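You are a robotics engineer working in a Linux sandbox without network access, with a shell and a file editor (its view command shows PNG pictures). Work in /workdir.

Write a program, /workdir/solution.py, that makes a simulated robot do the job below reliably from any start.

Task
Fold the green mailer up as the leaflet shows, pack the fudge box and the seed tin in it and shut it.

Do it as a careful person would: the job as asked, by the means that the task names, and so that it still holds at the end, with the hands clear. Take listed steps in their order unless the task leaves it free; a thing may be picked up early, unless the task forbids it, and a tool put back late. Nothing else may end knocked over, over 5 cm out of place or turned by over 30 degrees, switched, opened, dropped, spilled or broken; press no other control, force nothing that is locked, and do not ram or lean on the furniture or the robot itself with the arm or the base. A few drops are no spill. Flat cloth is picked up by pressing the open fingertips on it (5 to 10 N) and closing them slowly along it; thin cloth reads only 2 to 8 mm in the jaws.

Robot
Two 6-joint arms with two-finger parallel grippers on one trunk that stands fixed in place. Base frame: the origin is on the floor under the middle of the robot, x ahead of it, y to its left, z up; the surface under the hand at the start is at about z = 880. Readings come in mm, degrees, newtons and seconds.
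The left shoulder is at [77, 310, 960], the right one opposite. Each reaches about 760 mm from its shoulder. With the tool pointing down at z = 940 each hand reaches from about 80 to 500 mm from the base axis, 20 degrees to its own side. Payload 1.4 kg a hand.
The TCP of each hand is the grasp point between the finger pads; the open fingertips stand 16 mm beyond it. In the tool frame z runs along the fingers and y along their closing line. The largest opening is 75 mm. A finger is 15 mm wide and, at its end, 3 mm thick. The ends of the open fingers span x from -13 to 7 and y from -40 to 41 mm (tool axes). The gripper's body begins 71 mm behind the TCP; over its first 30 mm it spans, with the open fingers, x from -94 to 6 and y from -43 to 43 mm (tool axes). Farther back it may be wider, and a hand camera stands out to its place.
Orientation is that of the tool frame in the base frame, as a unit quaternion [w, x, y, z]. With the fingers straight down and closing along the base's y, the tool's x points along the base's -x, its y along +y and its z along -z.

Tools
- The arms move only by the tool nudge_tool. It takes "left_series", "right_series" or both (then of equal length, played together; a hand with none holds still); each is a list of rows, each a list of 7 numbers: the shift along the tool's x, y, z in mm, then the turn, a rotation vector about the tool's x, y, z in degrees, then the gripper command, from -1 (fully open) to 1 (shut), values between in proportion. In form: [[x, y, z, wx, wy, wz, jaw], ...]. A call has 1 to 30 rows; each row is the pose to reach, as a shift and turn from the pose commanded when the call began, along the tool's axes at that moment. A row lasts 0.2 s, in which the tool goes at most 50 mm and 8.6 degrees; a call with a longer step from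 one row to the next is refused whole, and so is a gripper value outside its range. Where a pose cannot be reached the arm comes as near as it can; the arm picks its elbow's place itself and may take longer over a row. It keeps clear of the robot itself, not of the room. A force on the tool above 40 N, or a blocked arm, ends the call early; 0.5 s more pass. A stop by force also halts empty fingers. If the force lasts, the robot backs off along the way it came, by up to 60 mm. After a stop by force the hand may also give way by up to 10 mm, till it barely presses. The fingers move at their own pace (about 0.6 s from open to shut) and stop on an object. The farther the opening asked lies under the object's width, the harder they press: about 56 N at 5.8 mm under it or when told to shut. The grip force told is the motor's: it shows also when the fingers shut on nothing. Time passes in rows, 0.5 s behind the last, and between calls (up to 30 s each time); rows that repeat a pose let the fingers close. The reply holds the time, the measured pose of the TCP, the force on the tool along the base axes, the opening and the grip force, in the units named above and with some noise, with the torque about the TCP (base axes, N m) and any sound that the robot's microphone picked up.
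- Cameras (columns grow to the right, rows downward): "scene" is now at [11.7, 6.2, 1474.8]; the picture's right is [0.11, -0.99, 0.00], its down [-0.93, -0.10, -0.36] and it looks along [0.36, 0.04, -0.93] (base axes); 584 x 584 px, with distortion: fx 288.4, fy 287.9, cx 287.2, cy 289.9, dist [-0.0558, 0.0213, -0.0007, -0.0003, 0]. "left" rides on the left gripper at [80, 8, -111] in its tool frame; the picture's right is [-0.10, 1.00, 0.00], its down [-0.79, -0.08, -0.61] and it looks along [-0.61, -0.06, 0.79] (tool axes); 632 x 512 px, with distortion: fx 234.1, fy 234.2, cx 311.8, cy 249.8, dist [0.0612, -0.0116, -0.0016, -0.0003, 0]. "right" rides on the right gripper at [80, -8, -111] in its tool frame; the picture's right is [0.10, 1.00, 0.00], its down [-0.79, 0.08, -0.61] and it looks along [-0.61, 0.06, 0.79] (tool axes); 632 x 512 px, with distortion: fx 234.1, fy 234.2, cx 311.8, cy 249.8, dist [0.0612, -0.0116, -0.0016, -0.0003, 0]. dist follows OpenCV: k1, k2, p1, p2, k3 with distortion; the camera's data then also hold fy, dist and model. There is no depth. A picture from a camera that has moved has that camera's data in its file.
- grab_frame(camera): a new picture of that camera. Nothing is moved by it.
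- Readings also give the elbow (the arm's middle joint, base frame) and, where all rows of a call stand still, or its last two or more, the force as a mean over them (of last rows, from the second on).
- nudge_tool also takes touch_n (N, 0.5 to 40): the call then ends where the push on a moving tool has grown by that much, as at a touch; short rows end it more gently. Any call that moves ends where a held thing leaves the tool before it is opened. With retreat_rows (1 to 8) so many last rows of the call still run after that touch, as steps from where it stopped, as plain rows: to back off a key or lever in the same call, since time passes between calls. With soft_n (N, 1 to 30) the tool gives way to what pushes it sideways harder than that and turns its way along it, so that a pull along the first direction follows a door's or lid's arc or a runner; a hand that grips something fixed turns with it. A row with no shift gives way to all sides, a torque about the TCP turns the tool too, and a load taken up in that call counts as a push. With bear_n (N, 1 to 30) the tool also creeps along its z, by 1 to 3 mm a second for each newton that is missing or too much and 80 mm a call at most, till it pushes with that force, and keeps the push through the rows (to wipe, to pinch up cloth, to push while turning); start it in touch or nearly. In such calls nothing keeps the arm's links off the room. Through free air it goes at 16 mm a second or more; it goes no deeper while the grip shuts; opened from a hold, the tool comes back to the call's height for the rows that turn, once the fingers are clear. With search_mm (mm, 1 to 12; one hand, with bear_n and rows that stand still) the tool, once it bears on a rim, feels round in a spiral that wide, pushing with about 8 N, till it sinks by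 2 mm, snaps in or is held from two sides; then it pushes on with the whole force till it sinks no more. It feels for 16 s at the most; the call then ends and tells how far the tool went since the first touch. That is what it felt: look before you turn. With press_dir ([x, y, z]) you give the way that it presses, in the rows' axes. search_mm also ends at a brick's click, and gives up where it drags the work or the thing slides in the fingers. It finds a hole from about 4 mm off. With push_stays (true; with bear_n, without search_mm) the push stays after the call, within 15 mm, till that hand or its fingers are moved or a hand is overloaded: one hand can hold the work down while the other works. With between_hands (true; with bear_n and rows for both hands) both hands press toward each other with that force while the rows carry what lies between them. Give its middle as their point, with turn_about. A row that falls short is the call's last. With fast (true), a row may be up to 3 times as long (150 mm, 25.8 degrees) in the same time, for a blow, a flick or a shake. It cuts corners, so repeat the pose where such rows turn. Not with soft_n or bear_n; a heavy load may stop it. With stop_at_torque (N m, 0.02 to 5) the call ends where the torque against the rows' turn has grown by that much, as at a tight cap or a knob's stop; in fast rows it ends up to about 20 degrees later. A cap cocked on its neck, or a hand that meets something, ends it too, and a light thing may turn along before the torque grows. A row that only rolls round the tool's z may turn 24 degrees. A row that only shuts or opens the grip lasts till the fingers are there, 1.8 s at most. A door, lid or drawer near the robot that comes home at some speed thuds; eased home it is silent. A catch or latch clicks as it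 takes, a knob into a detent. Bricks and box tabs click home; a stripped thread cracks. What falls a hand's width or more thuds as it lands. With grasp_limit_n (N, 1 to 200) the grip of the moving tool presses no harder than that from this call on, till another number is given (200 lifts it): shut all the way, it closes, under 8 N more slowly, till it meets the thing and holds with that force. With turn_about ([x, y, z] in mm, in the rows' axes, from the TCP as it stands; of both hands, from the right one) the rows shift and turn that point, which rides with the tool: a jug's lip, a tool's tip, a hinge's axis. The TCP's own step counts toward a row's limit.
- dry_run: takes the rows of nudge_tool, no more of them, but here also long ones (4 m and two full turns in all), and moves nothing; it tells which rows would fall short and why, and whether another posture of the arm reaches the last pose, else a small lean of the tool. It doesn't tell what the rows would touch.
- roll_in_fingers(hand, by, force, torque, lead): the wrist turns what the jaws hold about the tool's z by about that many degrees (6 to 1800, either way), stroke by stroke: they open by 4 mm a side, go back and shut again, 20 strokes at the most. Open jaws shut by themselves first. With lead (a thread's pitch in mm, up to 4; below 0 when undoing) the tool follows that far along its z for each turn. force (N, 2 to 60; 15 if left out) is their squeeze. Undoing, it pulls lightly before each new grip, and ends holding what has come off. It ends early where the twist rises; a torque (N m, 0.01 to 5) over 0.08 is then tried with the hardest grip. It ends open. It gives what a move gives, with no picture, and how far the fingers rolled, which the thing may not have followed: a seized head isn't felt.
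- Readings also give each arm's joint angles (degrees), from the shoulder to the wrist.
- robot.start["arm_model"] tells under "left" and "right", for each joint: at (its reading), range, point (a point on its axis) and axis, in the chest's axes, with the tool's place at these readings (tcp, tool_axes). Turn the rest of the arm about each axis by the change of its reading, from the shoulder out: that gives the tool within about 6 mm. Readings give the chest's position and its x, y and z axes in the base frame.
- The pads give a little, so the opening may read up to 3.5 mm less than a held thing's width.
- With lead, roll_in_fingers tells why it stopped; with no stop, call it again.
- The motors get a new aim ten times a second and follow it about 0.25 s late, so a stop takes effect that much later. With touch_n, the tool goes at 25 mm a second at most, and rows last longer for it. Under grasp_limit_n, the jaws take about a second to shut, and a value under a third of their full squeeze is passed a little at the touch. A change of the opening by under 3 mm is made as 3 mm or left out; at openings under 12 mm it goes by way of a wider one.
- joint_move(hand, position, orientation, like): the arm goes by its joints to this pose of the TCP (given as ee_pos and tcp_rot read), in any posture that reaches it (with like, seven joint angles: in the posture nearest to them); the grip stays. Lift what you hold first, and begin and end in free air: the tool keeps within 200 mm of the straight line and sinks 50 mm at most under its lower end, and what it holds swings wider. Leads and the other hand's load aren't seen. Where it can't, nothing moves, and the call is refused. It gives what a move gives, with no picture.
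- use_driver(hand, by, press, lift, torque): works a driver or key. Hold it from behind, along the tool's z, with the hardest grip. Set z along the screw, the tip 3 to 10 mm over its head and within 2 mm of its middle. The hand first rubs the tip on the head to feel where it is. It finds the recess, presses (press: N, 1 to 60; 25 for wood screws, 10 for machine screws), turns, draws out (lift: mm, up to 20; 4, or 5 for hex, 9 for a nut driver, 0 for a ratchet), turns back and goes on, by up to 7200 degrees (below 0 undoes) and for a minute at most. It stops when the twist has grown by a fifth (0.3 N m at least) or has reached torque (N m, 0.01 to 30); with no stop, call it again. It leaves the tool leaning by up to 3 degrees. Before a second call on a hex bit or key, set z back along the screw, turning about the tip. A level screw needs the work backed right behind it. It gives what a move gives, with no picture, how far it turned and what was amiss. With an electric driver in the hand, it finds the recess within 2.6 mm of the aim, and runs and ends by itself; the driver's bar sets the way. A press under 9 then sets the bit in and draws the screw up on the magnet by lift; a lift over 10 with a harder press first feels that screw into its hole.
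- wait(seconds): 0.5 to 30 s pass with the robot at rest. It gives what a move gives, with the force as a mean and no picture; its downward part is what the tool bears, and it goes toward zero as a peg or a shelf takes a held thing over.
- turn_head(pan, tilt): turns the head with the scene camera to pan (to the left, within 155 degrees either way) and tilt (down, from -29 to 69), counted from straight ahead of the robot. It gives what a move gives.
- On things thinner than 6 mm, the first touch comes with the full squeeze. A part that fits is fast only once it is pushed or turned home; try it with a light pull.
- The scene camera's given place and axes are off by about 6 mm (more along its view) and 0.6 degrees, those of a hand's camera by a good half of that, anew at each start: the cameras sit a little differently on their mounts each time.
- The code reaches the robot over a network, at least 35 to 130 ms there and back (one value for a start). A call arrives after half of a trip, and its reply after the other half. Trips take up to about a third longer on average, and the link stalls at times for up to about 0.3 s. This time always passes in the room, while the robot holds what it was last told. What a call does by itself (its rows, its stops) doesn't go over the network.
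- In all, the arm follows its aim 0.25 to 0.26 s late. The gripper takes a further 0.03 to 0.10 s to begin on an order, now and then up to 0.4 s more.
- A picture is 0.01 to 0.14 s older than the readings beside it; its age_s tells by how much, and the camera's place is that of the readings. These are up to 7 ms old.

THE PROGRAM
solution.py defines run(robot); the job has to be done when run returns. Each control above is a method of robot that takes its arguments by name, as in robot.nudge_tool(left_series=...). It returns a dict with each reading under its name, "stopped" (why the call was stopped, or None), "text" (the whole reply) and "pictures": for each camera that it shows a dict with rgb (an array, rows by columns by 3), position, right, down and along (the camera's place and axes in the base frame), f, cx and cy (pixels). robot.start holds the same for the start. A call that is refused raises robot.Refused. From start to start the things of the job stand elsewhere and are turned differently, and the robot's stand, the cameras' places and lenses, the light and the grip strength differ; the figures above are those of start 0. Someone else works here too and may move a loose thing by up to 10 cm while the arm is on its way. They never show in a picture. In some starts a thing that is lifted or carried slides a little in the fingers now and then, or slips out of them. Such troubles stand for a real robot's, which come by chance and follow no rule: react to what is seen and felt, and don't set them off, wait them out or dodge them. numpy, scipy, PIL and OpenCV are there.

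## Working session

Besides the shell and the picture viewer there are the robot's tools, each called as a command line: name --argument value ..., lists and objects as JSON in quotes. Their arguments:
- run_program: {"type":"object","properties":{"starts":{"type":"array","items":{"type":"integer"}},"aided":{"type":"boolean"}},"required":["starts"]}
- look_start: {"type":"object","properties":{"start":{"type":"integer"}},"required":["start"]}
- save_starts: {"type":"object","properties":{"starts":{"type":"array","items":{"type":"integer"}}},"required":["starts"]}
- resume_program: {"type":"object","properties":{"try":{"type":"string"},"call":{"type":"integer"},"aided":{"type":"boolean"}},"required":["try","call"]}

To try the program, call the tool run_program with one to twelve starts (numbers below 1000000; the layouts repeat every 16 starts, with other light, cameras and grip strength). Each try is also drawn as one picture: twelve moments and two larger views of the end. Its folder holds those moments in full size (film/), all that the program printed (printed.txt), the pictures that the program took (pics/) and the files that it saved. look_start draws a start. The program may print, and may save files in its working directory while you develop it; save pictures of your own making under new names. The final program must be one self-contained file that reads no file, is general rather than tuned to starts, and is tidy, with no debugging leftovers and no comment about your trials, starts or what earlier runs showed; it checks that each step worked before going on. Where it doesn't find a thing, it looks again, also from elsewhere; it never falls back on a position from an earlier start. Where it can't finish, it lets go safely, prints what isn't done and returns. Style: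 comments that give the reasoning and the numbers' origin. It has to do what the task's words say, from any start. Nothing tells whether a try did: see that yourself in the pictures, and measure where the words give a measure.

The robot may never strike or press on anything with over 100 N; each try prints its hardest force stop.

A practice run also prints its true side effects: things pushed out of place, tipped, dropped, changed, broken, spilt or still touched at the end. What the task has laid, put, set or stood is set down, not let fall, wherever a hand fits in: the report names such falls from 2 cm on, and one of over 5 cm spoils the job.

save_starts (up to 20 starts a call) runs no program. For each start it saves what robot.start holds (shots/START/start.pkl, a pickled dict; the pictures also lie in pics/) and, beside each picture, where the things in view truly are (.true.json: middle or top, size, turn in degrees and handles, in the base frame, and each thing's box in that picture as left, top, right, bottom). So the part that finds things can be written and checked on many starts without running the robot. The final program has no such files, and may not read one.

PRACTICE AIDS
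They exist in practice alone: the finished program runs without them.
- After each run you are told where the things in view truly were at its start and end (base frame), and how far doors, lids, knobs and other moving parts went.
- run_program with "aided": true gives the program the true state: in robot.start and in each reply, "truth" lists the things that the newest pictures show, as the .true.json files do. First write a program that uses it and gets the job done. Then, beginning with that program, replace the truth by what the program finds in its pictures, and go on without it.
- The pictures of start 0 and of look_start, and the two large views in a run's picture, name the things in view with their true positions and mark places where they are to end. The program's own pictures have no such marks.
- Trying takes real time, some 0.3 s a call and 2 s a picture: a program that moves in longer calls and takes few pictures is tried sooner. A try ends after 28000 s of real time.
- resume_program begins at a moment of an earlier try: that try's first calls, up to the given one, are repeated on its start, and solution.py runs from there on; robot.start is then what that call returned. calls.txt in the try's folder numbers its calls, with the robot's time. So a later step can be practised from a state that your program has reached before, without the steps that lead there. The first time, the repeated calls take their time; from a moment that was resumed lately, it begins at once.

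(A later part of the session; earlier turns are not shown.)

View /workdir/v/m.png

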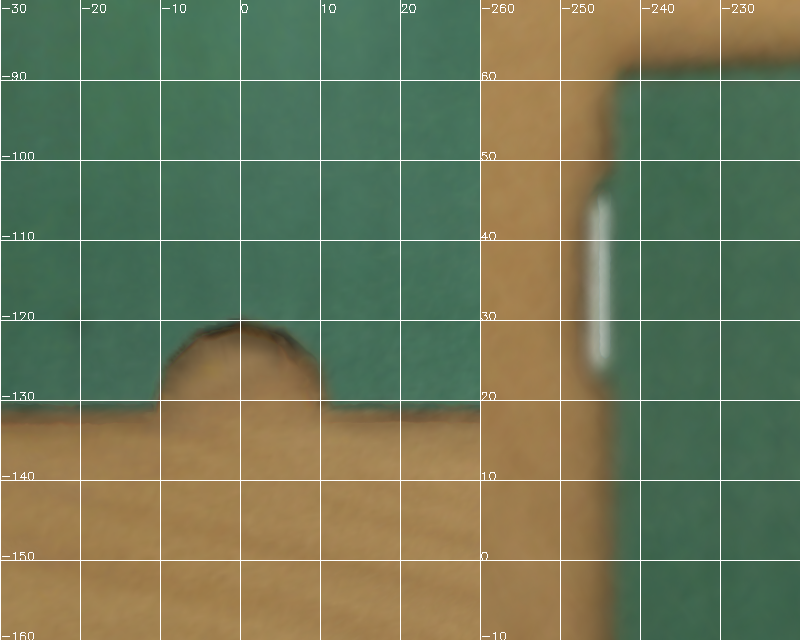

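```bash
cd /workdir; ls; ls src dev; wc -l src/*; cat src/a_geometry.py src/b_arm.py
```

```text
dev
pics
runs
shots
solution.py
src
start0
v
dev:
c1.pkl
c1.py
c2.pkl
c2.py
c3.py
c4.py
c5.pkl
c5.py
c6.pkl
c6.py
c7.pkl
c7.py
c8.py
c9.py
camlib.py
clear.py
core.py
e1.py
e10.py
e11.py
e12.py
e13.py
e14.py
e15.py
e16.py
e17.py
e18.py
e19.py
e2.py
e20.py
e21.py
e22.py
e23.py
e24.py
e25.py
e26.py
e27.py
e28.py
e29.py
e3.py
e30.py
e31.py
e32.py
e33.py
e34.py
e35.py
e36.py
e37.py
e4.py
e5.py
e6.py
e7.py
e8.py
e9.py
fing.py
fit0.pkl
fit0.py
fit1.py
fviews.pkl
geo.py
k1.pkl
k1.py
k2.py
kin.py
lab.py
lg
mk.py
mont.py
mot.py
off.py
p1.py
p10.py
p11.py
p12.py
p13.py
p14.py
p2.py
p3.py
p4.py
p5.py
p6.py
p7.py
p8.py
p9.py
plan.py
plan_views.py
probe1.py
probe2.py
setup.py
steps.py
stiff.py
t1.py
t2.py
t3.py
t4.py
t5.py
t6.py
t7.py
tips.py
top.py
vis.py

src:
a_geometry.py
b_arm.py
c_mailer.py
d_vision.py
  102 src/a_geometry.py
  149 src/b_arm.py
   92 src/c_mailer.py
  237 src/d_vision.py
  580 total
"""Fold the green roll-end mailer, pack the fudge box and the seed tin in it, and shut it.

The order is the leaflet's: front and back wall up, the four ears in, each side rolled over its
ears until the tabs click, the goods in, wings and tuck flap in, lid down.

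The flat blank, whose shape is known, first serves to calibrate the arms and cameras. From then
on its outline is fitted in the pictures before every step (where does it lie?) and after it (did
the fold take?). Creases keep only about 55 % of a bend, so most are folded well past their goal.

Units are mm, degrees and N. A pose is a 4 x 4 matrix. The box frame has its origin on the table
under the middle of the base, u to the right, v toward the lid and z up.
"""
from itertools import product
from typing import NamedTuple

import cv2
import numpy as np
from scipy.ndimage import gaussian_filter, map_coordinates
from scipy.optimize import least_squares
from scipy.spatial import cKDTree
from scipy.spatial.transform import Rotation


class Trouble(Exception):
    """A step cannot be done, or did not work although it was repeated."""


# ---------------------------------------------------------------------------------- geometry

U, V, Z = np.eye(3)


def sind(angle):
    return np.sin(np.radians(angle))


def cosd(angle):
    return np.cos(np.radians(angle))


def pose(rotation, position):
    T = np.eye(4)
    T[:3, :3], T[:3, 3] = rotation, position
    return T


def shift(vector):
    return pose(np.eye(3), vector)


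def turn(axis, angle):
    """Rotation matrix about a unit axis."""
    x, y, z = axis
    K = np.array([[0, -z, y], [z, 0, -x], [-y, x, 0]])
    return np.eye(3) + sind(angle) * K + (1 - cosd(angle)) * K @ K


def about(point, axis, angle):
    """The motion that turns about the line through a point."""
    R = turn(axis, angle)
    return pose(R, point - R @ point)


def inv(T):
    return pose(T[:3, :3].T, -T[:3, :3].T @ T[:3, 3])


def apply(T, points):
    return np.asarray(points, float) @ T[:3, :3].T + T[:3, 3]


def to_six(T):
    """A pose as shift and rotation vector, the form of a row of nudge_tool."""
    return np.concatenate([T[:3, 3], Rotation.from_matrix(T[:3, :3]).as_rotvec(degrees=True)])


def from_six(six):
    return pose(Rotation.from_rotvec(six[3:], degrees=True).as_matrix(), six[:3])


def apart(A, B):
    """Distance and angle between two poses."""
    return np.linalg.norm(to_six(inv(A) @ B).reshape(2, 3), axis=1)


def between(A, B, share):
    return A @ from_six(share * to_six(inv(A) @ B))


def level(x, y, z, yaw):
    return pose(turn(Z, yaw), [x, y, z])


def yaw_of(T):
    return np.degrees(np.arctan2(T[1, 0], T[0, 0]))


def to_block(points, low, high):
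    """Distance of points from a block that is square to the axes."""
    return np.linalg.norm(np.maximum(np.maximum(low - points, points - high), 0), axis=-1)


# -------------------------------------------------------------------------------------- arms

TIP = 16  # the fingertips stand this far beyond the TCP
OPEN = 75


class Aim(NamedTuple):
    """Where a hand is truly to be, its opening (None: as it is) and the force it is to exert."""
    pose: np.ndarray
    gap: float = None
    force: np.ndarray = np.zeros(3)

    def moved(self, motion):
        return self._replace(pose=motion @ self.pose)

    def withdrawn(self, back, up=0):
        """Drawn back along the fingers and lifted, pressing on nothing."""
        return Aim(shift(up * Z) @ self.pose @ shift(-back * Z), self.gap)

    def opened(self, gap):
        return self._replace(gap=gap)

    def pressing(self, force):
        return self._replace(force=np.asarray(force, float))


class Arm:
    """Kinematics of one arm, and the difference between where it is read and where it is."""

    # Joints of the left arm at the angles HOME, and their ranges, from the robot's arm model.
    HOME = np.array([0, 0, 90, 0, 90, 0])
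    POINTS = np.array([[60, 300, 919.1], [80, 300, 960], [80, 300, 1224],
                       [325, 300, 1284], [399, 300, 1284], [434.3, 300, 1284]])
    AXES = np.array([[0, 0, -1], [0, 1, 0], [0, 1, 0], [0, 1, 0], [0, 0, 1], [-1, 0, 0]])
    LOW = np.array([-148, -88, 2, -88, 2, -118])
    HIGH = np.array([173, 118, 175, 88, 178, 118])
    # N m per radian, from how far the hand stays behind its command under a known push.
    STIFFNESS = np.array([330, 330, 190, 20, 13, 10])
    # Sag that the motors do not see, in degrees per metre of the hand's lever. This and the tilt
    # of the mount in placed() belong to the arm's build and were measured with its camera.
    SAG = np.array([0, 1.14, 0.65, 4.5, 6.46, 0])
    # Usual size of what calibrate() finds: offsets of the six joints, a shift of the whole arm,
    # and the shift and turn of the camera on its mount.
    SPREAD = np.array([.6, .4, .5, 2.5, 1.3, 1.9, 2.5, 1.5, 1, 2, 2, 3.2, .25, .25, .2])

    def __init__(self, name, start):
        self.name = name
        self.side = 1 if name == 'left' else -1
        self.errors = np.zeros(15)
        self.command = self.read(start)
        self.mount = inv(self.command) @ camera_pose(start['pictures'][name])
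        self.aim = Aim(self.true_pose(self.command), OPEN)

    def read(self, reply):
        w, x, y, z = reply[self.name + '_tcp_rot']
        return pose(Rotation.from_quat([x, y, z, w]).as_matrix(), reply[self.name + '_ee_pos'])

    def chain(self, angles):
        """Tool poses, joint points and joint axes for rows of joint angles."""
        angles = np.atleast_2d(angles) - self.HOME
        T = np.tile(np.eye(4), (len(angles), 1, 1))
        points, axes = [], []
        for point, axis, q in zip(self.POINTS * [1, self.side, 1],
                                  self.AXES * [self.side, 1, self.side], angles.T):
            points.append(T[:, :3, :3] @ point + T[:, :3, 3])
            axes.append(T[:, :3, :3] @ axis)
            joint = np.tile(np.eye(4), (len(angles), 1, 1))
            joint[:, :3, :3] = Rotation.from_rotvec(np.outer(q, axis), degrees=True).as_matrix()
            joint[:, :3, 3] = point - joint[:, :3, :3] @ point
            T = T @ joint
        tool = pose(turn(V, 90), [565.3, 300 * self.side, 1240])
        return T @ tool, np.stack(points, 1), np.stack(axes, 1)

    def solve(self, T):
        """Joint angles for a tool pose, and the degrees left to the nearest limit (< 0: none)."""
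        x, z = T[:3, 0], T[:3, 2]
        wrist = T[:3, 3] - 44 * x - 166.3 * z - [60, 300 * self.side, 960]
        heading = np.arctan2(wrist[1], wrist[0])
        ahead = np.array([np.cos(heading), np.sin(heading), 0])
        across = np.array([-ahead[1], ahead[0], 0])
        # Joints 2 to 4 are parallel: a two-link arm in the upright plane through the wrist.
        pitch = np.arctan2(-z[2], z @ ahead)
        out = np.hypot(wrist[0], wrist[1]) - 20 - 74 * np.cos(pitch)
        up = wrist[2] + 74 * np.sin(pitch)
        upper, fore, reach = 264, np.hypot(245, 60), np.hypot(out, up)
        bend = np.arccos(np.clip((reach**2 - upper**2 - fore**2) / (2 * upper * fore), -1, 1))
        q2 = np.arctan2(out, up) - np.arctan2(fore * np.sin(bend), upper + fore * np.cos(bend))
        q3 = bend + np.arctan2(60, 245)
        q4 = (pitch - q2 - q3 + 1.5 * np.pi) % (2 * np.pi) - np.pi
        q5 = np.pi / 2 + self.side * np.arcsin(np.clip(z @ across, -1, 1))
        x0 = -ahead * np.sin(pitch) - Z * np.cos(pitch)
        roll = np.arctan2(-T[:3, 1] @ x0, x @ x0)
        q = np.degrees([-self.side * heading, q2, q3, q4, q5, -self.side * roll])
        return q, min((q - self.LOW).min(), (self.HIGH - q).min(), (upper + fore - reach) / 1.5)

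    def torques(self, q, point, force):
        """Joint torques (N m) of a force at a point that is given in the tool frame."""
        (T,), (points,), (axes,) = self.chain(q)
        return np.cross(axes, apply(T, point) - points) @ force / 1000

    def offsets(self, q):
        return self.errors[:6] + self.SAG * self.torques(q, [-44, 0, -110], -Z)

    def placed(self):
        """Where the arm as a whole truly stands. The joint offsets are made up for at one
        posture, hand down in front of the shoulder, so the tool is read rightly there."""
        posture = np.array([0, 20, 80, 80, 90, 0])
        read, true = self.chain([posture, posture + self.errors[:6]])[0][:, :3, 3]
        return shift(self.errors[6:9] + [-0.5, 0, 2.8] + read - true) @ about(read, V, -1.13)

    def true_pose(self, read):
        q = self.solve(read)[0]
        return self.placed() @ self.chain(q + self.offsets(q))[0][0]

    def true_camera(self, read_camera):
        return self.true_pose(read_camera @ inv(self.mount)) @ self.mount @ from_six(self.errors[9:])

    def command_for(self, aim):
        """The pose to command. The joints are soft, so a force is had by aiming past the spot."""
        q, margin = self.solve(inv(self.placed()) @ aim.pose)
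        if margin < -1:
            raise Trouble(f'the {self.name} hand cannot reach')
        give = np.degrees(self.torques(q, TIP * Z, aim.force) / self.STIFFNESS)
        return self.chain(q - self.offsets(q) + give)[0][0]

    def balls(self, angles, gap, load=()):
        """Centres (for each row of angles) and radii of balls that cover hand and forearm."""
        fingers = [(x, side * (gap / 2 + half), z, half + 5) for side in (-1, 1)
                   for x, z, half in ((-1, 10, 2), (-4, -6, 4), (-9, -24, 8), (-16, -46, 12))]
        rack = [(x, y, -84, 19) for x in (-79, -56, -32, -9) for y in (-29, 0, 29)]
        rest = [(-44, 0, -115, 33), (-44, 0, -145, 33), (10, 0, -135, 12), (45, 0, -135, 14),
                (87, 8 * self.side, -121, 24)]
        hand = np.array(fingers + rack + rest + list(load), float)
        T, joints, _ = self.chain(angles)
        on_hand = hand[:, :3] @ T[:, :3, :3].transpose(0, 2, 1) + T[:, None, :3, 3]
        on_arm = [joints[:, 4]] + [joints[:, 3] + t * (joints[:, 2] - joints[:, 3])
                                   for t in (0, .2, .4, .6, .8)]
        return (np.concatenate([on_hand, np.stack(on_arm, 1)], 1),
                np.concatenate([hand[:, 3], [40, 45, 38, 38, 38, 38]]))


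def self_clearance(centres, radii, other):
    """Room of each ball beyond the 38 mm that the robot keeps from its own shoulder plate and
    from the balls of its other arm."""
    to_plate = to_block(centres, np.array([-81, -420, 873]), np.array([145, 420, 893]))
    to_other = np.linalg.norm(centres[..., None, :] - other[0], axis=-1) - other[1]
    return np.minimum(to_plate, to_other.min(-1)) - radii - 38
```

```bash
cd /workdir; cat src/c_mailer.py src/d_vision.py
```

```text
# ------------------------------------------------------------------------------------ mailer

CARD = 2.9  # thickness


class Panel:
    """One stiff piece of the blank: the crease that joins it to its parent, and its outline."""

    def __init__(self, parent, hinge, axis, outline):
        self.parent, self.hinge, self.axis = parent, np.array([*hinge, CARD / 2]), axis
        corners = np.array(outline, np.float32)
        if cv2.contourArea(corners, oriented=True) < 0:
            corners = corners[::-1].copy()
        rim, along = [], []
        for a, b in zip(corners, np.roll(corners, -1, axis=0)):
            length = np.linalg.norm(b - a)
            count = int(length / 6) + 1
            rim += [a + (b - a) * (k + 0.5) / count for k in range(count)]
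            along += [(b - a) / length] * count
        (u0, v0), (u1, v1) = corners.min(0), corners.max(0)
        grid = [p for p in product(np.arange(u0 + 4, u1, 9), np.arange(v0 + 4, v1, 9))
                if cv2.pointPolygonTest(corners, (float(p[0]), float(p[1])), False) > 0]
        self.corners, self.rim, self.cloud = (
            np.insert(np.array(p, float), 2, CARD / 2, axis=1) for p in (corners, rim, rim + grid))
        self.along = np.insert(np.array(along, float), 2, 0, axis=1)


def die_cut():
    """The panels as they lie flat, measured in hand-camera pictures. Parents come first."""
    def whole(half):
        return half + [(-u, v) for u, v in half[::-1]]

    notch = [(4, -120.8), (9, -124.8), (11, -131)]
    panels = {
        'base': Panel(None, (0, 0), U, whole([(108.4, -66.5), (108.4, 66.5)])),
        'front': Panel('base', (0, -66.5), -U, whole(notch + [(105, -131), (105, -66.5)])),
        'back': Panel('base', (0, 66.5), U, whole([(105, 66.5), (105, 131.5)])),
        'lid': Panel('back', (0, 131.5), U, whole([(97.3, 131.5), (97.3, 261.5)])),
        'flap': Panel('lid', (0, 261.5), U,
                      whole([(91.7, 261.5), (91.7, 301), (86, 315), (71, 322)]))}
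    for side, sign in (('left', -1), ('right', 1)):
        for name, parent, outline in (
                ('front ear', 'front',
                 [(105, -129.3), (143, -126.3), (167, -112.7), (167, -69.7), (105, -69.7)]),
                ('back ear', 'back',
                 [(105, 69.7), (167, 69.7), (167, 113), (143, 126.7), (105, 129.6)]),
                ('outer wall', 'base',
                 [(108.4, -67.6), (173.4, -67.6), (173.4, 67.6), (108.4, 67.6)]),
                ('wall top', side + ' outer wall',
                 [(173.4, -63.3), (180, -63.3), (180, 63.3), (173.4, 63.3)]),
                ('inner wall', side + ' wall top',
                 [(180, -63), (243.2, -60.4), (243.2, 60.4), (180, 63)]),
                ('wing', 'lid', [(97.3, 135.3), (112, 139.7), (125.2, 149.7), (136, 162.5),
                                 (152.5, 189.5), (152.5, 236.7), (97.3, 255.6)])):
            panels[f'{side} {name}'] = Panel(parent, (sign * outline[0][0], 0), -sign * V,
                                             [(sign * u, v) for u, v in outline])
    return panels


PANELS = die_cut()


def folded(name, folds):
    """The motion that takes a panel from the flat blank to where these fold angles put it."""
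    panel = PANELS[name]
    if panel.parent is None:
        return np.eye(4)
    return folded(panel.parent, folds) @ about(panel.hinge, panel.axis, folds.get(name, 0))


class Box(NamedTuple):
    """The mailer's pose on the table and the angle of each crease (0: flat)."""
    pose: np.ndarray
    folds: dict

    def frames(self):
        frames = {None: self.pose}
        for name, panel in PANELS.items():
            frames[name] = frames[panel.parent] @ about(panel.hinge, panel.axis,
                                                        self.folds.get(name, 0))
        return [frames[name] for name in PANELS]

    def cloud(self):
        return np.vstack([apply(F, p.cloud) for F, p in zip(self.frames(), PANELS.values())])

    def bent(self, folds):
        return Box(self.pose, {**self.folds, **folds})

    def slid(self, du, dv, angle):
        return Box(self.pose @ level(du, dv, 0, angle), self.folds)


# ------------------------------------------------------------------------------------ vision

# (G - R) / (G + R + 20) is about 0.2 on the card, -0.14 on the wood and 0 on the grey robot,
# in light and in shade. An edge between card and wood is therefore never the robot's.
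GREEN, WOOD = 0.08, -0.045


def camera_pose(picture):
    axes = np.array([picture['right'], picture['down'], picture['along']], float).T
    return pose(Rotation.from_matrix(axes).as_matrix(), picture['position'])


class View:
    """A picture and the pose of the camera that took it."""

    def __init__(self, picture):
        self.rgb = picture['rgb'].astype(np.float32)
        self.pose = camera_pose(picture)
        self.focal = np.array([picture['f'], picture['fy']])
        self.centre = np.array([picture['cx'], picture['cy']])
        self.lens = picture['dist']
        red, green = self.rgb[..., 0], self.rgb[..., 1]
        self.green = gaussian_filter((green - red) / (green + red + 20), 0.6)
        self.votes = (self.green > GREEN).astype(np.float32) - (self.green < WOOD)

    def project(self, points, camera=None):
        c = apply(inv(self.pose if camera is None else camera), points)
        depth = np.maximum(c[..., 2], 20)
        x, y = c[..., 0] / depth, c[..., 1] / depth
        k1, k2, p1, p2, k3 = self.lens
        r2 = np.minimum(x * x + y * y, 4)  # the polynomial folds back outside the picture
        radial = 1 + r2 * (k1 + r2 * (k2 + r2 * k3))
        return self.centre + self.focal * np.stack(
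            [x * radial + 2 * p1 * x * y + p2 * (r2 + 2 * x * x),
             y * radial + p1 * (r2 + 2 * y * y) + 2 * p2 * x * y], -1)

    def from_above(self, image, centre, cell, count):
        """An image of this view as it falls on the level plane through centre (rows along y)."""
        steps = np.arange(-count, count + 1) * cell
        x, y = np.meshgrid(steps, steps)
        pixels = self.project(centre + np.stack([x, y, 0 * x], -1)).astype(np.float32)
        return cv2.remap(image, pixels[..., 0], pixels[..., 1], cv2.INTER_LINEAR)

    def mask(self, box):
        mask = np.zeros(self.green.shape, np.uint8)
        for frame, panel in zip(box.frames(), PANELS.values()):
            rim = self.project(apply(frame, panel.rim))
            cv2.fillPoly(mask, [np.round(rim * 8).astype(np.int32)], 1, shift=3)
        return mask

    def agreement(self, box):
        """Green pixels less wood pixels inside the box's outline, as square mm at its distance."""
        scale = np.linalg.norm(box.pose[:3, 3] - self.pose[:3, 3]) / self.focal[0]
        return float(self.votes[self.mask(box) > 0].sum()) * scale**2

    def outline(self, box, reach):
        """Match the box's outline with steps from green to wood within reach pixels of it.
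        Returns, for each match, its panel, its point on it, the pixel and the normal there."""
        rows = []
        for k, (frame, panel) in enumerate(zip(box.frames(), PANELS.values())):
            # Cut edges are brown, so the green ends at the rim of the face that the camera sees.
            facing = np.sign(apply(inv(frame), self.pose[:3, 3])[2] - CARD / 2)
            rim = panel.rim + facing * CARD / 2 * Z
            pixel = self.project(apply(frame, rim))
            along = self.project(apply(frame, rim + panel.along)) - pixel
            normal = facing * along[:, ::-1] * [-1, 1]
            normal /= np.linalg.norm(normal, axis=1, keepdims=True) + 1e-9
            ahead = apply(inv(self.pose) @ frame, rim)[:, 2] > 40
            rows.append(np.column_stack([np.full(len(rim), k), rim, pixel, normal])[ahead])
        rows = np.vstack(rows)

        def scan(image, rows, steps, **options):
            at = rows[:, None, 4:6] + rows[:, None, 6:] * steps[:, None]
            return map_coordinates(image, [at[..., 1], at[..., 0]], **options)

        covered = scan(self.mask(box), rows, np.array([-3, 2.5, 4.5]), order=0, cval=2)
        rows = rows[(covered == [1, 0, 0]).all(1)]
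        steps = np.arange(-reach - 3, reach + 3.1, 0.5)
        g = scan(self.green, rows, steps, order=1)
        is_edge = (g[:, :-12] > GREEN) & (np.minimum(g[:, 12:], g[:, 9:-3]) < WOOD)
        drop, steps = (g[:, 4:-8] - g[:, 8:-4]) * is_edge, steps[6:-6]
        best = (drop * (1 - 0.3 * np.abs(steps) / reach)).argmax(1)
        # The middle of the drop, to a fraction of a pixel.
        weight = np.maximum(drop - drop[np.arange(len(rows)), best, None] / 2, 0)
        weight *= np.abs(steps - steps[best, None]) < 2
        found = (drop.max(1) > 0.05) & (best > 0) & (best < len(steps) - 1)
        rows, weight = rows[found], weight[found]
        pixel = rows[:, 4:6] + rows[:, 6:] * (weight @ steps / weight.sum(1))[:, None]
        return rows[:, 0].astype(int), rows[:, 1:4], pixel, rows[:, 6:]


def search_box(view, box, half, angles, cell=5):
    """Slide the box by up to half mm and turn it by each angle, for the best match of its shape
    with the green in the picture. Returns the score (1: perfect) and the box as found."""
    eye, centre = view.pose[:3, 3], box.pose[:3, 3]
    size, extra = int(400 / cell), int(half / cell)  # the blank reaches 330 mm from its origin
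    seen = view.from_above(view.votes, centre, cell, size + extra)
    best = (-1, box)
    for angle in angles:
        trial = box.slid(0, 0, angle)
        shape = np.zeros((2 * size + 1,) * 2, np.uint8)
        for frame, panel in zip(trial.frames(), PANELS.values()):
            rays = apply(frame, panel.corners) - eye
            cast = eye + rays * (centre[2] - eye[2]) / rays[:, 2:] - centre
            cv2.fillPoly(shape, [np.round((cast[:, :2] / cell + size) * 8).astype(np.int32)], 1,
                         shift=3)
        template = 2 * shape.astype(np.float32) - cv2.dilate(shape, np.ones((11, 11)))
        scores = cv2.matchTemplate(seen, template, cv2.TM_CCORR) / np.abs(template).sum()
        _, score, _, (i, j) = cv2.minMaxLoc(scores)
        if score > best[0]:
            moved = shift([(i - extra) * cell, (j - extra) * cell, 0])
            best = (score, Box(moved @ trial.pose, box.folds))
    return best


def fit_box(views, box, slide, bends, slack, reaches=(12, 8, 5, 3, 3)):
    """Fit the box's outline to the views. slide (mm, mm, degrees), bends (degrees, by crease) and
    slack (mm, degrees) say how far box, creases and cameras may be from where they are thought
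    to be. The views' poses are corrected in place. Returns the box, the number of matches and the
    covariance of the last camera's pose."""
    names = list(bends)
    spread = np.concatenate([slide, list(bends.values()), np.tile(np.repeat(slack, 3), len(views))])
    cameras = [view.pose for view in views]
    x = np.zeros(len(spread))

    def unpack(x):
        p = x * spread
        folds = {name: box.folds.get(name, 0) + d for name, d in zip(names, p[3:])}
        nudges = p[3 + len(names):].reshape(-1, 6)
        return box.slid(*p[:3]).bent(folds), [C @ from_six(d) for C, d in zip(cameras, nudges)]

    def misses(x):
        trial, poses = unpack(x)
        frames = np.array(trial.frames())
        out = []
        for view, camera, (panel, point, pixel, normal) in zip(views, poses, matches):
            points = np.einsum('nij,nj->ni', frames[panel, :3, :3], point) + frames[panel, :3, 3]
            out.append(((view.project(points, camera) - pixel) * normal).sum(1))
        return np.concatenate(out)

    fitted = box
    for reach in reaches:
        matches = [view.outline(fitted, reach) for view in views]
        miss = misses(x)
        slopes = np.column_stack([(misses(x + 1e-3 * e) - miss) / 1e-3 for e in np.eye(len(x))])
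        step = np.zeros(len(x))
        for _ in range(6):
            # Neighbouring matches err together, so each counts as good to 1.5 pixels only.
            weight = 1 / (1 + ((miss + slopes @ step) / (reach / 4))**2) / 1.5**2
            information = (slopes.T * weight) @ slopes + np.eye(len(x))
            step = -np.linalg.solve(information, (slopes.T * weight) @ miss + x)
        x += step
        fitted, poses = unpack(x)
        for view, camera in zip(views, poses):
            view.pose = camera
    covariance = np.linalg.inv(information) * np.outer(spread, spread)
    return fitted, int((np.abs(misses(x)) < 1.5).sum()), covariance[-6:, -6:]


def track(views, box, expected):
    """The box as the views (the scene's first) show it now. expected names the creases that were
    worked on, with the angle that each should have."""
    def agreement(trial):
        return sum(view.agreement(trial) for view in views)

    before, box = box, box.bent(expected)
    # It normally moves by a few mm, but someone may have pushed it by up to 100 mm.
    here = search_box(views[0], box, 5, [0])[0]
    score, found = search_box(views[0], box, 120, np.arange(-24, 25, 4))
    if score > here + 0.06:
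        box = found
    for name, goal in expected.items():
        # Try every angle that the crease can have been left at; where the pictures are silent,
        # 3 square mm a degree decide for the expected one.
        low, high = sorted([before.folds.get(name, 0), goal])
        angles = np.arange(low - 6, high + 19, 4)
        scores = [agreement(box.bent({name: a})) - 3 * abs(a - goal) for a in angles]
        box = box.bent({name: angles[np.argmax(scores)]})
    bends = {name: 8 if name in expected else 2.5 for name in PANELS if name != 'base'}
    return fit_box(views, box, (8, 8, 3), bends, (1, 0.15))[0]


FINGERTIPS = np.array([[5.9, -39.4, 15], [5.9, 39.4, 15]])  # the open tips as the camera sees them


def find_fingertips(views, mount):
    """Pixels of the two tips: what stays grey in all views while the table behind it changes."""
    colour = np.mean([np.abs(view.rgb[..., 1] - view.rgb[..., 0]) for view in views], 0)
    tips = []
    for guess in views[0].project(FINGERTIPS, mount):
        left, top = np.round(guess).astype(int) - 16
        patch = cv2.resize(colour[top:top + 33, left:left + 33], None, fx=4, fy=4)
        grey = patch < np.percentile(patch, [5, 70]).mean()
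        labels = cv2.connectedComponents(grey.astype(np.uint8))[1]
        ys, xs = np.nonzero(labels == np.bincount(labels[grey]).argmax())
        tips.append([left + (xs[ys < ys.min() + 8].mean() + 0.5) / 4 - 0.5,
                     top + ys.min() / 4 - 0.5])
    return np.array(tips)


def calibrate(shots, box):
    """Find each arm's errors from its camera's views of the flat blank and of its own fingertips.
    shots maps an arm to its views. Returns the blank as both arms together place it."""
    sightings, tips = [], {}
    for arm, views in shots.items():
        tips[arm] = find_fingertips(views, arm.mount)
        for view in views:
            read = view.pose
            found = search_box(view, box, 70, np.arange(-8, 9, 2), cell=4)[1]
            view.pose = box.pose @ inv(found.pose) @ read
            _, count, covariance = fit_box([view], box, (0, 0, 0), {}, (15, 4), (14, 8, 4, 3, 3))
            if count > 90:
                # No arm model is better than about 0.5 mm and 0.1 degrees.
                covariance += np.diag(np.repeat([0.5, 0.1], 3)**2)
                weight = np.linalg.cholesky(np.linalg.inv(covariance)).T
                sightings.append((arm, read, inv(view.pose) @ box.pose, weight))
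        if sum(sighting[0] is arm for sighting in sightings) < 2:
            raise Trouble(f'the {arm.name} camera does not see the blank well enough')

    def misses(x):
        out = [x]
        for arm, errors in zip(shots, x[4:].reshape(-1, 15)):
            arm.errors = errors * arm.SPREAD
            seen = shots[arm][0].project(FINGERTIPS, arm.mount @ from_six(arm.errors[9:]))
            out.append((seen - tips[arm]).ravel() / 0.5)
        for arm, read, blank_in_camera, weight in sightings:
            out.append(weight @ to_six(blank_in_camera @ inv(blank(x)) @ arm.true_camera(read)))
        return np.concatenate(out)

    def blank(x):
        return box.pose @ level(*x[:4] * [30, 30, 30, 5])

    x = least_squares(misses, np.zeros(4 + 15 * len(shots)), loss='soft_l1', f_scale=2).x
    misses(x)  # leaves the best errors in the arms
    return Box(blank(x), {})
```

```bash
cd /workdir/dev; cat mk.py mot.py plan.py
```

```text
import sys, pickle, os
script = sys.argv[1]; st = None
if len(sys.argv) > 2:
    f = f'/workdir/runs/{sys.argv[2]}/state.pkl'; n = int(sys.argv[3])
    st = pickle.load(open(f, 'rb')).get(n) if os.path.exists(f) else None
    if st is None: print('no saved state'); st = dict(n=n)
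src = f'STATE = {st!r}\n' + ''.join(open(f).read() for f in ['kin.py', 'clear.py', 'mot.py', 'vis.py', 'setup.py', 'lab.py', 'geo.py', 'plan.py', 'steps.py', script])
open('../solution.py', 'w').write(src); compile(src, 's', 'exec')

import time, pickle, builtins
def print(*a):
    with open('log.txt', 'a') as f: builtins.print(*a, file=f)
np.set_printoptions(precision=1, suppress=True, linewidth=220)

def dT(x):
    return pose(Rot.from_rotvec(np.radians(x[3:])).as_matrix(), x[:3])

def tool(zdir, xhint):
    z = unit(zdir); x = unit(np.asarray(xhint, float) - z * (z @ xhint))
    return np.array([x, np.cross(z, x), z]).T

def between(A, B, t):
    return pose(A[:3, :3] @ Rot.from_rotvec(np.radians(rvec(A[:3, :3].T @ B[:3, :3])) * t).as_matrix(), A[:3, 3] + t * (B[:3, 3] - A[:3, 3]))

CAL0 = {'left': ([0.05,0.86,-0.06,0.03,0.29,2.86],[0.73,1.75,0.45,-0.27,0.38,0.19],[2.26,2.52,-1.53,0.28,-0.88,0]),
        'right': ([-0.64,1.09,-0.48,-1.06,-2.32,-1.17],[-3.04,-0.22,2.9,-0.26,-0.16,0],[-4.31,-2.61,-2.11,-0.46,-0.96,-0.02])}

class Bot:
    def __init__(s, robot, cal=CAL0):
        s.robot = robot; s.r = robot.start; s.cal = cal; s.n = 0; s.t0 = time.time(); s.ang = {}; s.loud = False; s.truth = {}
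        s.cmd = {h: s.reading(h) for h in SIDE}
        s.jaw = {h: 1 - 2 * min(s.r[h + '_width'], 75) / 75 for h in SIDE}
        s.note(s.r); s.mem = {}; s.states = {}; s.recs = {}
        if STATE:
            s.n = STATE['n']
            if 'cmd' in STATE: s.cmd = {h: np.array(T) for h, T in STATE['cmd'].items()}; s.jaw = dict(STATE['jaw']); s.mem = STATE['mem']; s.ang = {**STATE.get('ang', {}), **s.ang}
    def keep(s):
        s.states[s.n] = dict(n=s.n, cmd={h: T.tolist() for h, T in s.cmd.items()}, jaw={h: float(j) for h, j in s.jaw.items()}, mem=eval(repr(s.mem)), ang=dict(s.ang))
        s.recs[s.n] = {k: v for k, v in s.r.items() if k not in ('pictures', 'text', 'arm_model')}
        pickle.dump(s.recs, open('recs.pkl', 'wb'))
        pickle.dump(s.states, open('state.pkl', 'wb'))
    def reading(s, h):
        return pose(quat2R(s.r[h + '_tcp_rot']), s.r[h + '_ee_pos'])
    def base(s, h):
        B = pose(np.eye(3), [60, 300 * SIDE[h], 920])
        return B @ dT(s.cal[h][2]) @ inv(B)
    def true(s, h, Tr):
        return s.base(h) @ fk(h, ik(h, Tr)[0] + s.cal[h][0])
    def told(s, h, T):
        q, m = ik(h, inv(s.base(h)) @ T)
        if m < -1: raise ValueError(f'out of reach {h} {q} {m}')
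        return fk(h, q - s.cal[h][0])
    def aim(s, h): return s.true(h, s.cmd[h])
    def at(s, h): return s.true(h, s.reading(h))
    def note(s, r):
        s.fresh = {}
        for t in r.get('truth', []):
            s.truth[t['name']] = t
            if 'now' in t: s.ang[t['name'][13:]] = s.fresh[t['name'][13:]] = t['now']
    def call(s, name, **k):
        r = getattr(s.robot, name)(**k); s.n += 1; s.note(r)
        if 'left_ee_pos' in r: s.r = r
        s.keep()
        return r
    def snap(s, *cams):
        return [s.call('grab_frame', camera=c)['pictures'][c] for c in cams]
    def rows(s, series, **opt):
        n = len(next(iter(series.values())))
        now = lambda h, i: series[h][i][0] if h in series else s.cmd[h]
        s.gaps = (min(gap_between(now('left', i), now('right', i))[0] for i in range(n)), min(gap_to_plate(h, T)[0] for h in series for T, _ in series[h]),
                  min(ik(h, T)[1] for h in series for T, _ in series[h]))
        if s.gaps[0] < 50 or s.gaps[1] < 50 or s.gaps[2] < 5: print('   gaps arm/plate/joint', np.round(s.gaps))
        if 'green mailer' in s.truth:
            for h, ser in series.items():
                hit = sweep(h, [s.true(h, T) for T, _ in ser], [37.5 * (1 - j) for _, j in ser], mailer(s), {NAMES[k]: a for k, a in s.ang.items() if k in NAMES})
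                hit = {k: v for k, v in hit.items() if s.loud or not k.startswith('finger')}
                if hit: print('   near', h[0], len(ser), ' '.join(f'{k}:{d}@{i}' for k, (d, i) in hit.items()))
        for i in range(0, n, 30):
            k = {}
            for h, ser in series.items():
                A = inv(s.cmd[h]); k[h + '_series'] = [[*map(float, (A @ T)[:3, 3]), *map(float, rvec((A @ T)[:3, :3])), float(j)] for T, j in ser[i:i + 30]]
            r = s.call('nudge_tool', **k, **opt)
            extra = [l for l in r['text'].split('\n') if not l.startswith(('t:', 'left_', 'right_', 'chest', 'head')) and 'joints allow' not in l]
            if extra: print('   >>', extra)
            for h, ser in series.items():
                s.cmd[h], s.jaw[h] = ser[i:i + 30][-1]
                if r['stopped']: s.cmd[h] = s.reading(h)
                elif h + ' hand out of reach' in r['text']: s.cmd[h] = s.reading(h)
            s.keep()
            if r['stopped']: return r['stopped']
    def go(s, step=20, turn=7, hold=0, **kw):
        """kw: left=[waypoints], right=[...]; a waypoint is a true pose or (pose, jaw)."""
        paths = {h: kw.pop(h) for h in list(kw) if h in SIDE}
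        series = {}
        for h, way in paths.items():
            A, j = s.aim(h), s.jaw[h]; ser = []
            for w in way:
                B, j = w if isinstance(w, tuple) else (w, j)
                n = int(max(1, np.ceil(np.linalg.norm(B[:3, 3] - A[:3, 3]) / step), np.ceil(np.linalg.norm(rvec(A[:3, :3].T @ B[:3, :3])) / turn)))
                ser += [(s.told(h, between(A, B, (i + 1) / n)), j) for i in range(n)]; A = B
            series[h] = ser
        n = max(map(len, series.values())) + hold
        for h in series: series[h] += [series[h][-1]] * (n - len(series[h]))
        return s.rows(series, **kw)
    def say(s, label, M=np.eye(4), hands=SIDE, y=0.):
        Mi = inv(M); out = ''
        for h in hands:
            tip = lambda T: (Mi @ T @ [0, y, 16, 1])[:3]
            out += f" {h[0]}:{tip(s.at(h))} d{tip(s.aim(h)) - tip(s.at(h))} F{(Mi[:3, :3] @ s.r[h + '_force']).round().astype(int)} w{s.r[h + '_width']}"
        m = s.truth.get('green mailer', {})
        short = lambda n: ''.join(w[0] for w in n.split()).upper()
        print(f"[{s.n} {s.r['t']}] {label}{out} M{[int(x) for x in m.get('centre', [])]} {m.get('yaw')} {m.get('tilt')} " + ' '.join(f"{short(n)}={a:.1f}" for n, a in sorted(s.fresh.items()) if abs(a) > 0.25))

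def tipped(R, p):
    return pose(R, np.asarray(p, float) - 16 * R[:, 2])

def fk_many(hand, Q):
    """tool poses (n, 4, 4) and points of the six joints (n, 6, 3) for rows of joint angles"""
    s = SIDE[hand]; Q = np.radians(np.asarray(Q, float) - [0, 0, 90, 0, 90, 0])
    pts = np.array([[60, 300*s, 919.1], [80, 300*s, 960], [80, 300*s, 1224], [325, 300*s, 1284], [399, 300*s, 1284], [434.3, 300*s, 1284]])
    axs = np.array([[0, 0, -s], [0, 1, 0], [0, 1, 0], [0, 1, 0], [0, 0, s], [-s, 0, 0]], float)
    T = np.tile(np.eye(4), (len(Q), 1, 1)); P = []
    for p, a, q in zip(pts, axs, Q.T):
        P.append(T[:, :3, :3] @ p + T[:, :3, 3]); K = np.cross(np.eye(3), a)
        S = np.tile(np.eye(4), (len(Q), 1, 1))
        S[:, :3, :3] += np.sin(q)[:, None, None] * K + (1 - np.cos(q))[:, None, None] * (K @ K); S[:, :3, 3] = p - S[:, :3, :3] @ p
        T = T @ S
    return T @ pose(np.array([[0, 0, 1], [0, 1, 0], [-1, 0, 0.]]), [565.3, 300*s, 1240]), np.stack(P, 1)

def balls(hand, Q, w, load=()):
    own = [(x, sy * (w / 2 + t), z, t + 5) for sy in (-1, 1) for x, z, t in ((-1, 10, 2), (-4, -6, 4), (-9, -24, 8), (-16, -46, 12))]
    own += [(x, y, -84, 19) for x in (-79, -56, -32, -9) for y in (-29, 0, 29)] + [(-44, 0, -115, 33), (-44, 0, -145, 33), (87, 8 * SIDE[hand], -121, 24), (10, 0, -135, 12), (45, 0, -135, 14)] + list(load)
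    own = np.array(own, float); T, P = fk_many(hand, Q)
    arm = [P[:, 4], P[:, 3]] + [P[:, 3] + (P[:, 2] - P[:, 3]) * t for t in (.2, .4, .6, .8)]
    return np.concatenate([own[:, :3] @ T[:, :3, :3].transpose(0, 2, 1) + T[:, None, :3, 3], np.stack(arm, 1)], 1), np.concatenate([own[:, 3], [40, 45, 38, 38, 38, 38]])

def to_block(X, lo, hi):
    return np.linalg.norm(np.maximum(np.maximum(lo - X, X - hi), 0), axis=-1)

def plan(hand, q0, q1, w, cloud, other, load=(), margin=28):
    tree = cKDTree(cloud); Xo, ro = other; Xo = Xo[0]; rng = np.random.default_rng(0)
    span = np.array([7, 7, 6, 5, 3.5, 2.5])
    def trace(via, step):
        pts = np.vstack([q0, via, q1]); L = np.concatenate([[0], np.cumsum(np.linalg.norm(np.diff(pts, axis=0) * span, axis=1) + 1e-6)])
        t = np.linspace(0, L[-1], int(L[-1] / step) + 3)
        return np.stack([np.interp(t, L, c) for c in pts.T], 1), L[-1]
    def gaps(Q):
        X, r = balls(hand, Q, w, load)
        d = np.minimum(tree.query(X, distance_upper_bound=90)[0], X[..., 2] - 752)
        d = np.minimum(d, to_block(X, [-81, -420, 873], np.array([145, 420, 893])) - 25)
        d = np.minimum(d, to_block(X, [-999, -999, 0], np.array([999, -470, 960])))
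        d = np.minimum(d, (np.linalg.norm(X[:, :, None] - Xo[::2], axis=3) - ro[::2]).min(2) - 25)
        return d - r
    ends = gaps(np.array([q0, q1]))
    def cost(via):
        Q, L = trace(via, 22); away = np.linspace(0, L, len(Q))[:, None] * 0.2
        want = np.minimum(margin, np.minimum(ends[0] + away, ends[1] + away[::-1]))
        short = np.maximum(want - gaps(Q), 0).max(1)
        return L + (short ** 2).sum() * 2, short.max()
    via = q0 + np.outer([.2, .5, .8], q1 - q0); best, short = cost(via); A, B = fk_many(hand, [q0, q1])[0]
    for i in range(1200):
        if short < 4 and (i == 0 or i > 330): break
        if i % 400 < 120:
            stations = np.sort(rng.choice([0, .25, .5, .75, 1], 3)); offsets = rng.uniform([-130, -60, 0], [40, 60, 150]) * rng.random((3, 1))
            trial = np.array([ik(hand, pose(np.eye(3), d) @ between(A, B, t))[0] for t, d in zip(stations, offsets)])
        else:
            pts = np.vstack([q0, via, q1])
            move = rng.normal(size=6) * rng.choice([12, 35, 90]) / span if i % 2 else ((pts[:-2] + pts[2:]) / 2 - via) * rng.random(6)
            trial = via + move * rng.choice([0, .5, 1], size=(3, 1))
        trial = np.clip(trial, LO + 4, HI - 4); c, sh = cost(trial)
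        if c < best: via, best, short = trial, c, sh
    return trace(via, 4)[0], short

def travel(b, h, goal, load=(), ang=None):
    T, jaw = goal if isinstance(goal, tuple) else (goal, b.jaw[h]); o = OTHER[h]; t0 = time.time()
    F = frames(ang or {NAMES[k]: a for k, a in b.ang.items() if k in NAMES}); M = mailer(b)
    cloud = np.vstack([apply(M @ F[k], CLOUD[k][::3]) for k in F])
    w = max(b.r[h + '_width'], 37.5 * (1 - jaw))
    Q, short = plan(h, ik(h, b.aim(h))[0], ik(h, T)[0], w, cloud, balls(o, [ik(o, b.at(o))[0]], b.r[o + '_width']), load)
    Ts = b.base(h) @ np.eye(4); Ts = fk_many(h, Q)[0]
    c = np.concatenate([[0], np.cumsum([max(np.linalg.norm(B[:3, 3] - A[:3, 3]) / 70, np.linalg.norm(rvec(A[:3, :3].T @ B[:3, :3])) / 17) for A, B in zip(Ts, Ts[1:])])])
    n = int(c[-1] * 1.25) + 2; t = np.arange(1, n + 1) / n; t = 0.45 * (1 - np.cos(np.pi * t)) / 2 + 0.55 * t
    rows = [(b.told(h, Ts[min(np.searchsorted(c, u * c[-1] - 1e-9), len(Ts) - 1)]), jaw) for u in t]
    if short > 4 or time.time() - t0 > 2: print('   travel', h, n, 'short', round(short), 'cpu', round(time.time() - t0, 1))
    if short > 18: raise ValueError('no way')
    return b.rows({h: rows}, fast=True)
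```

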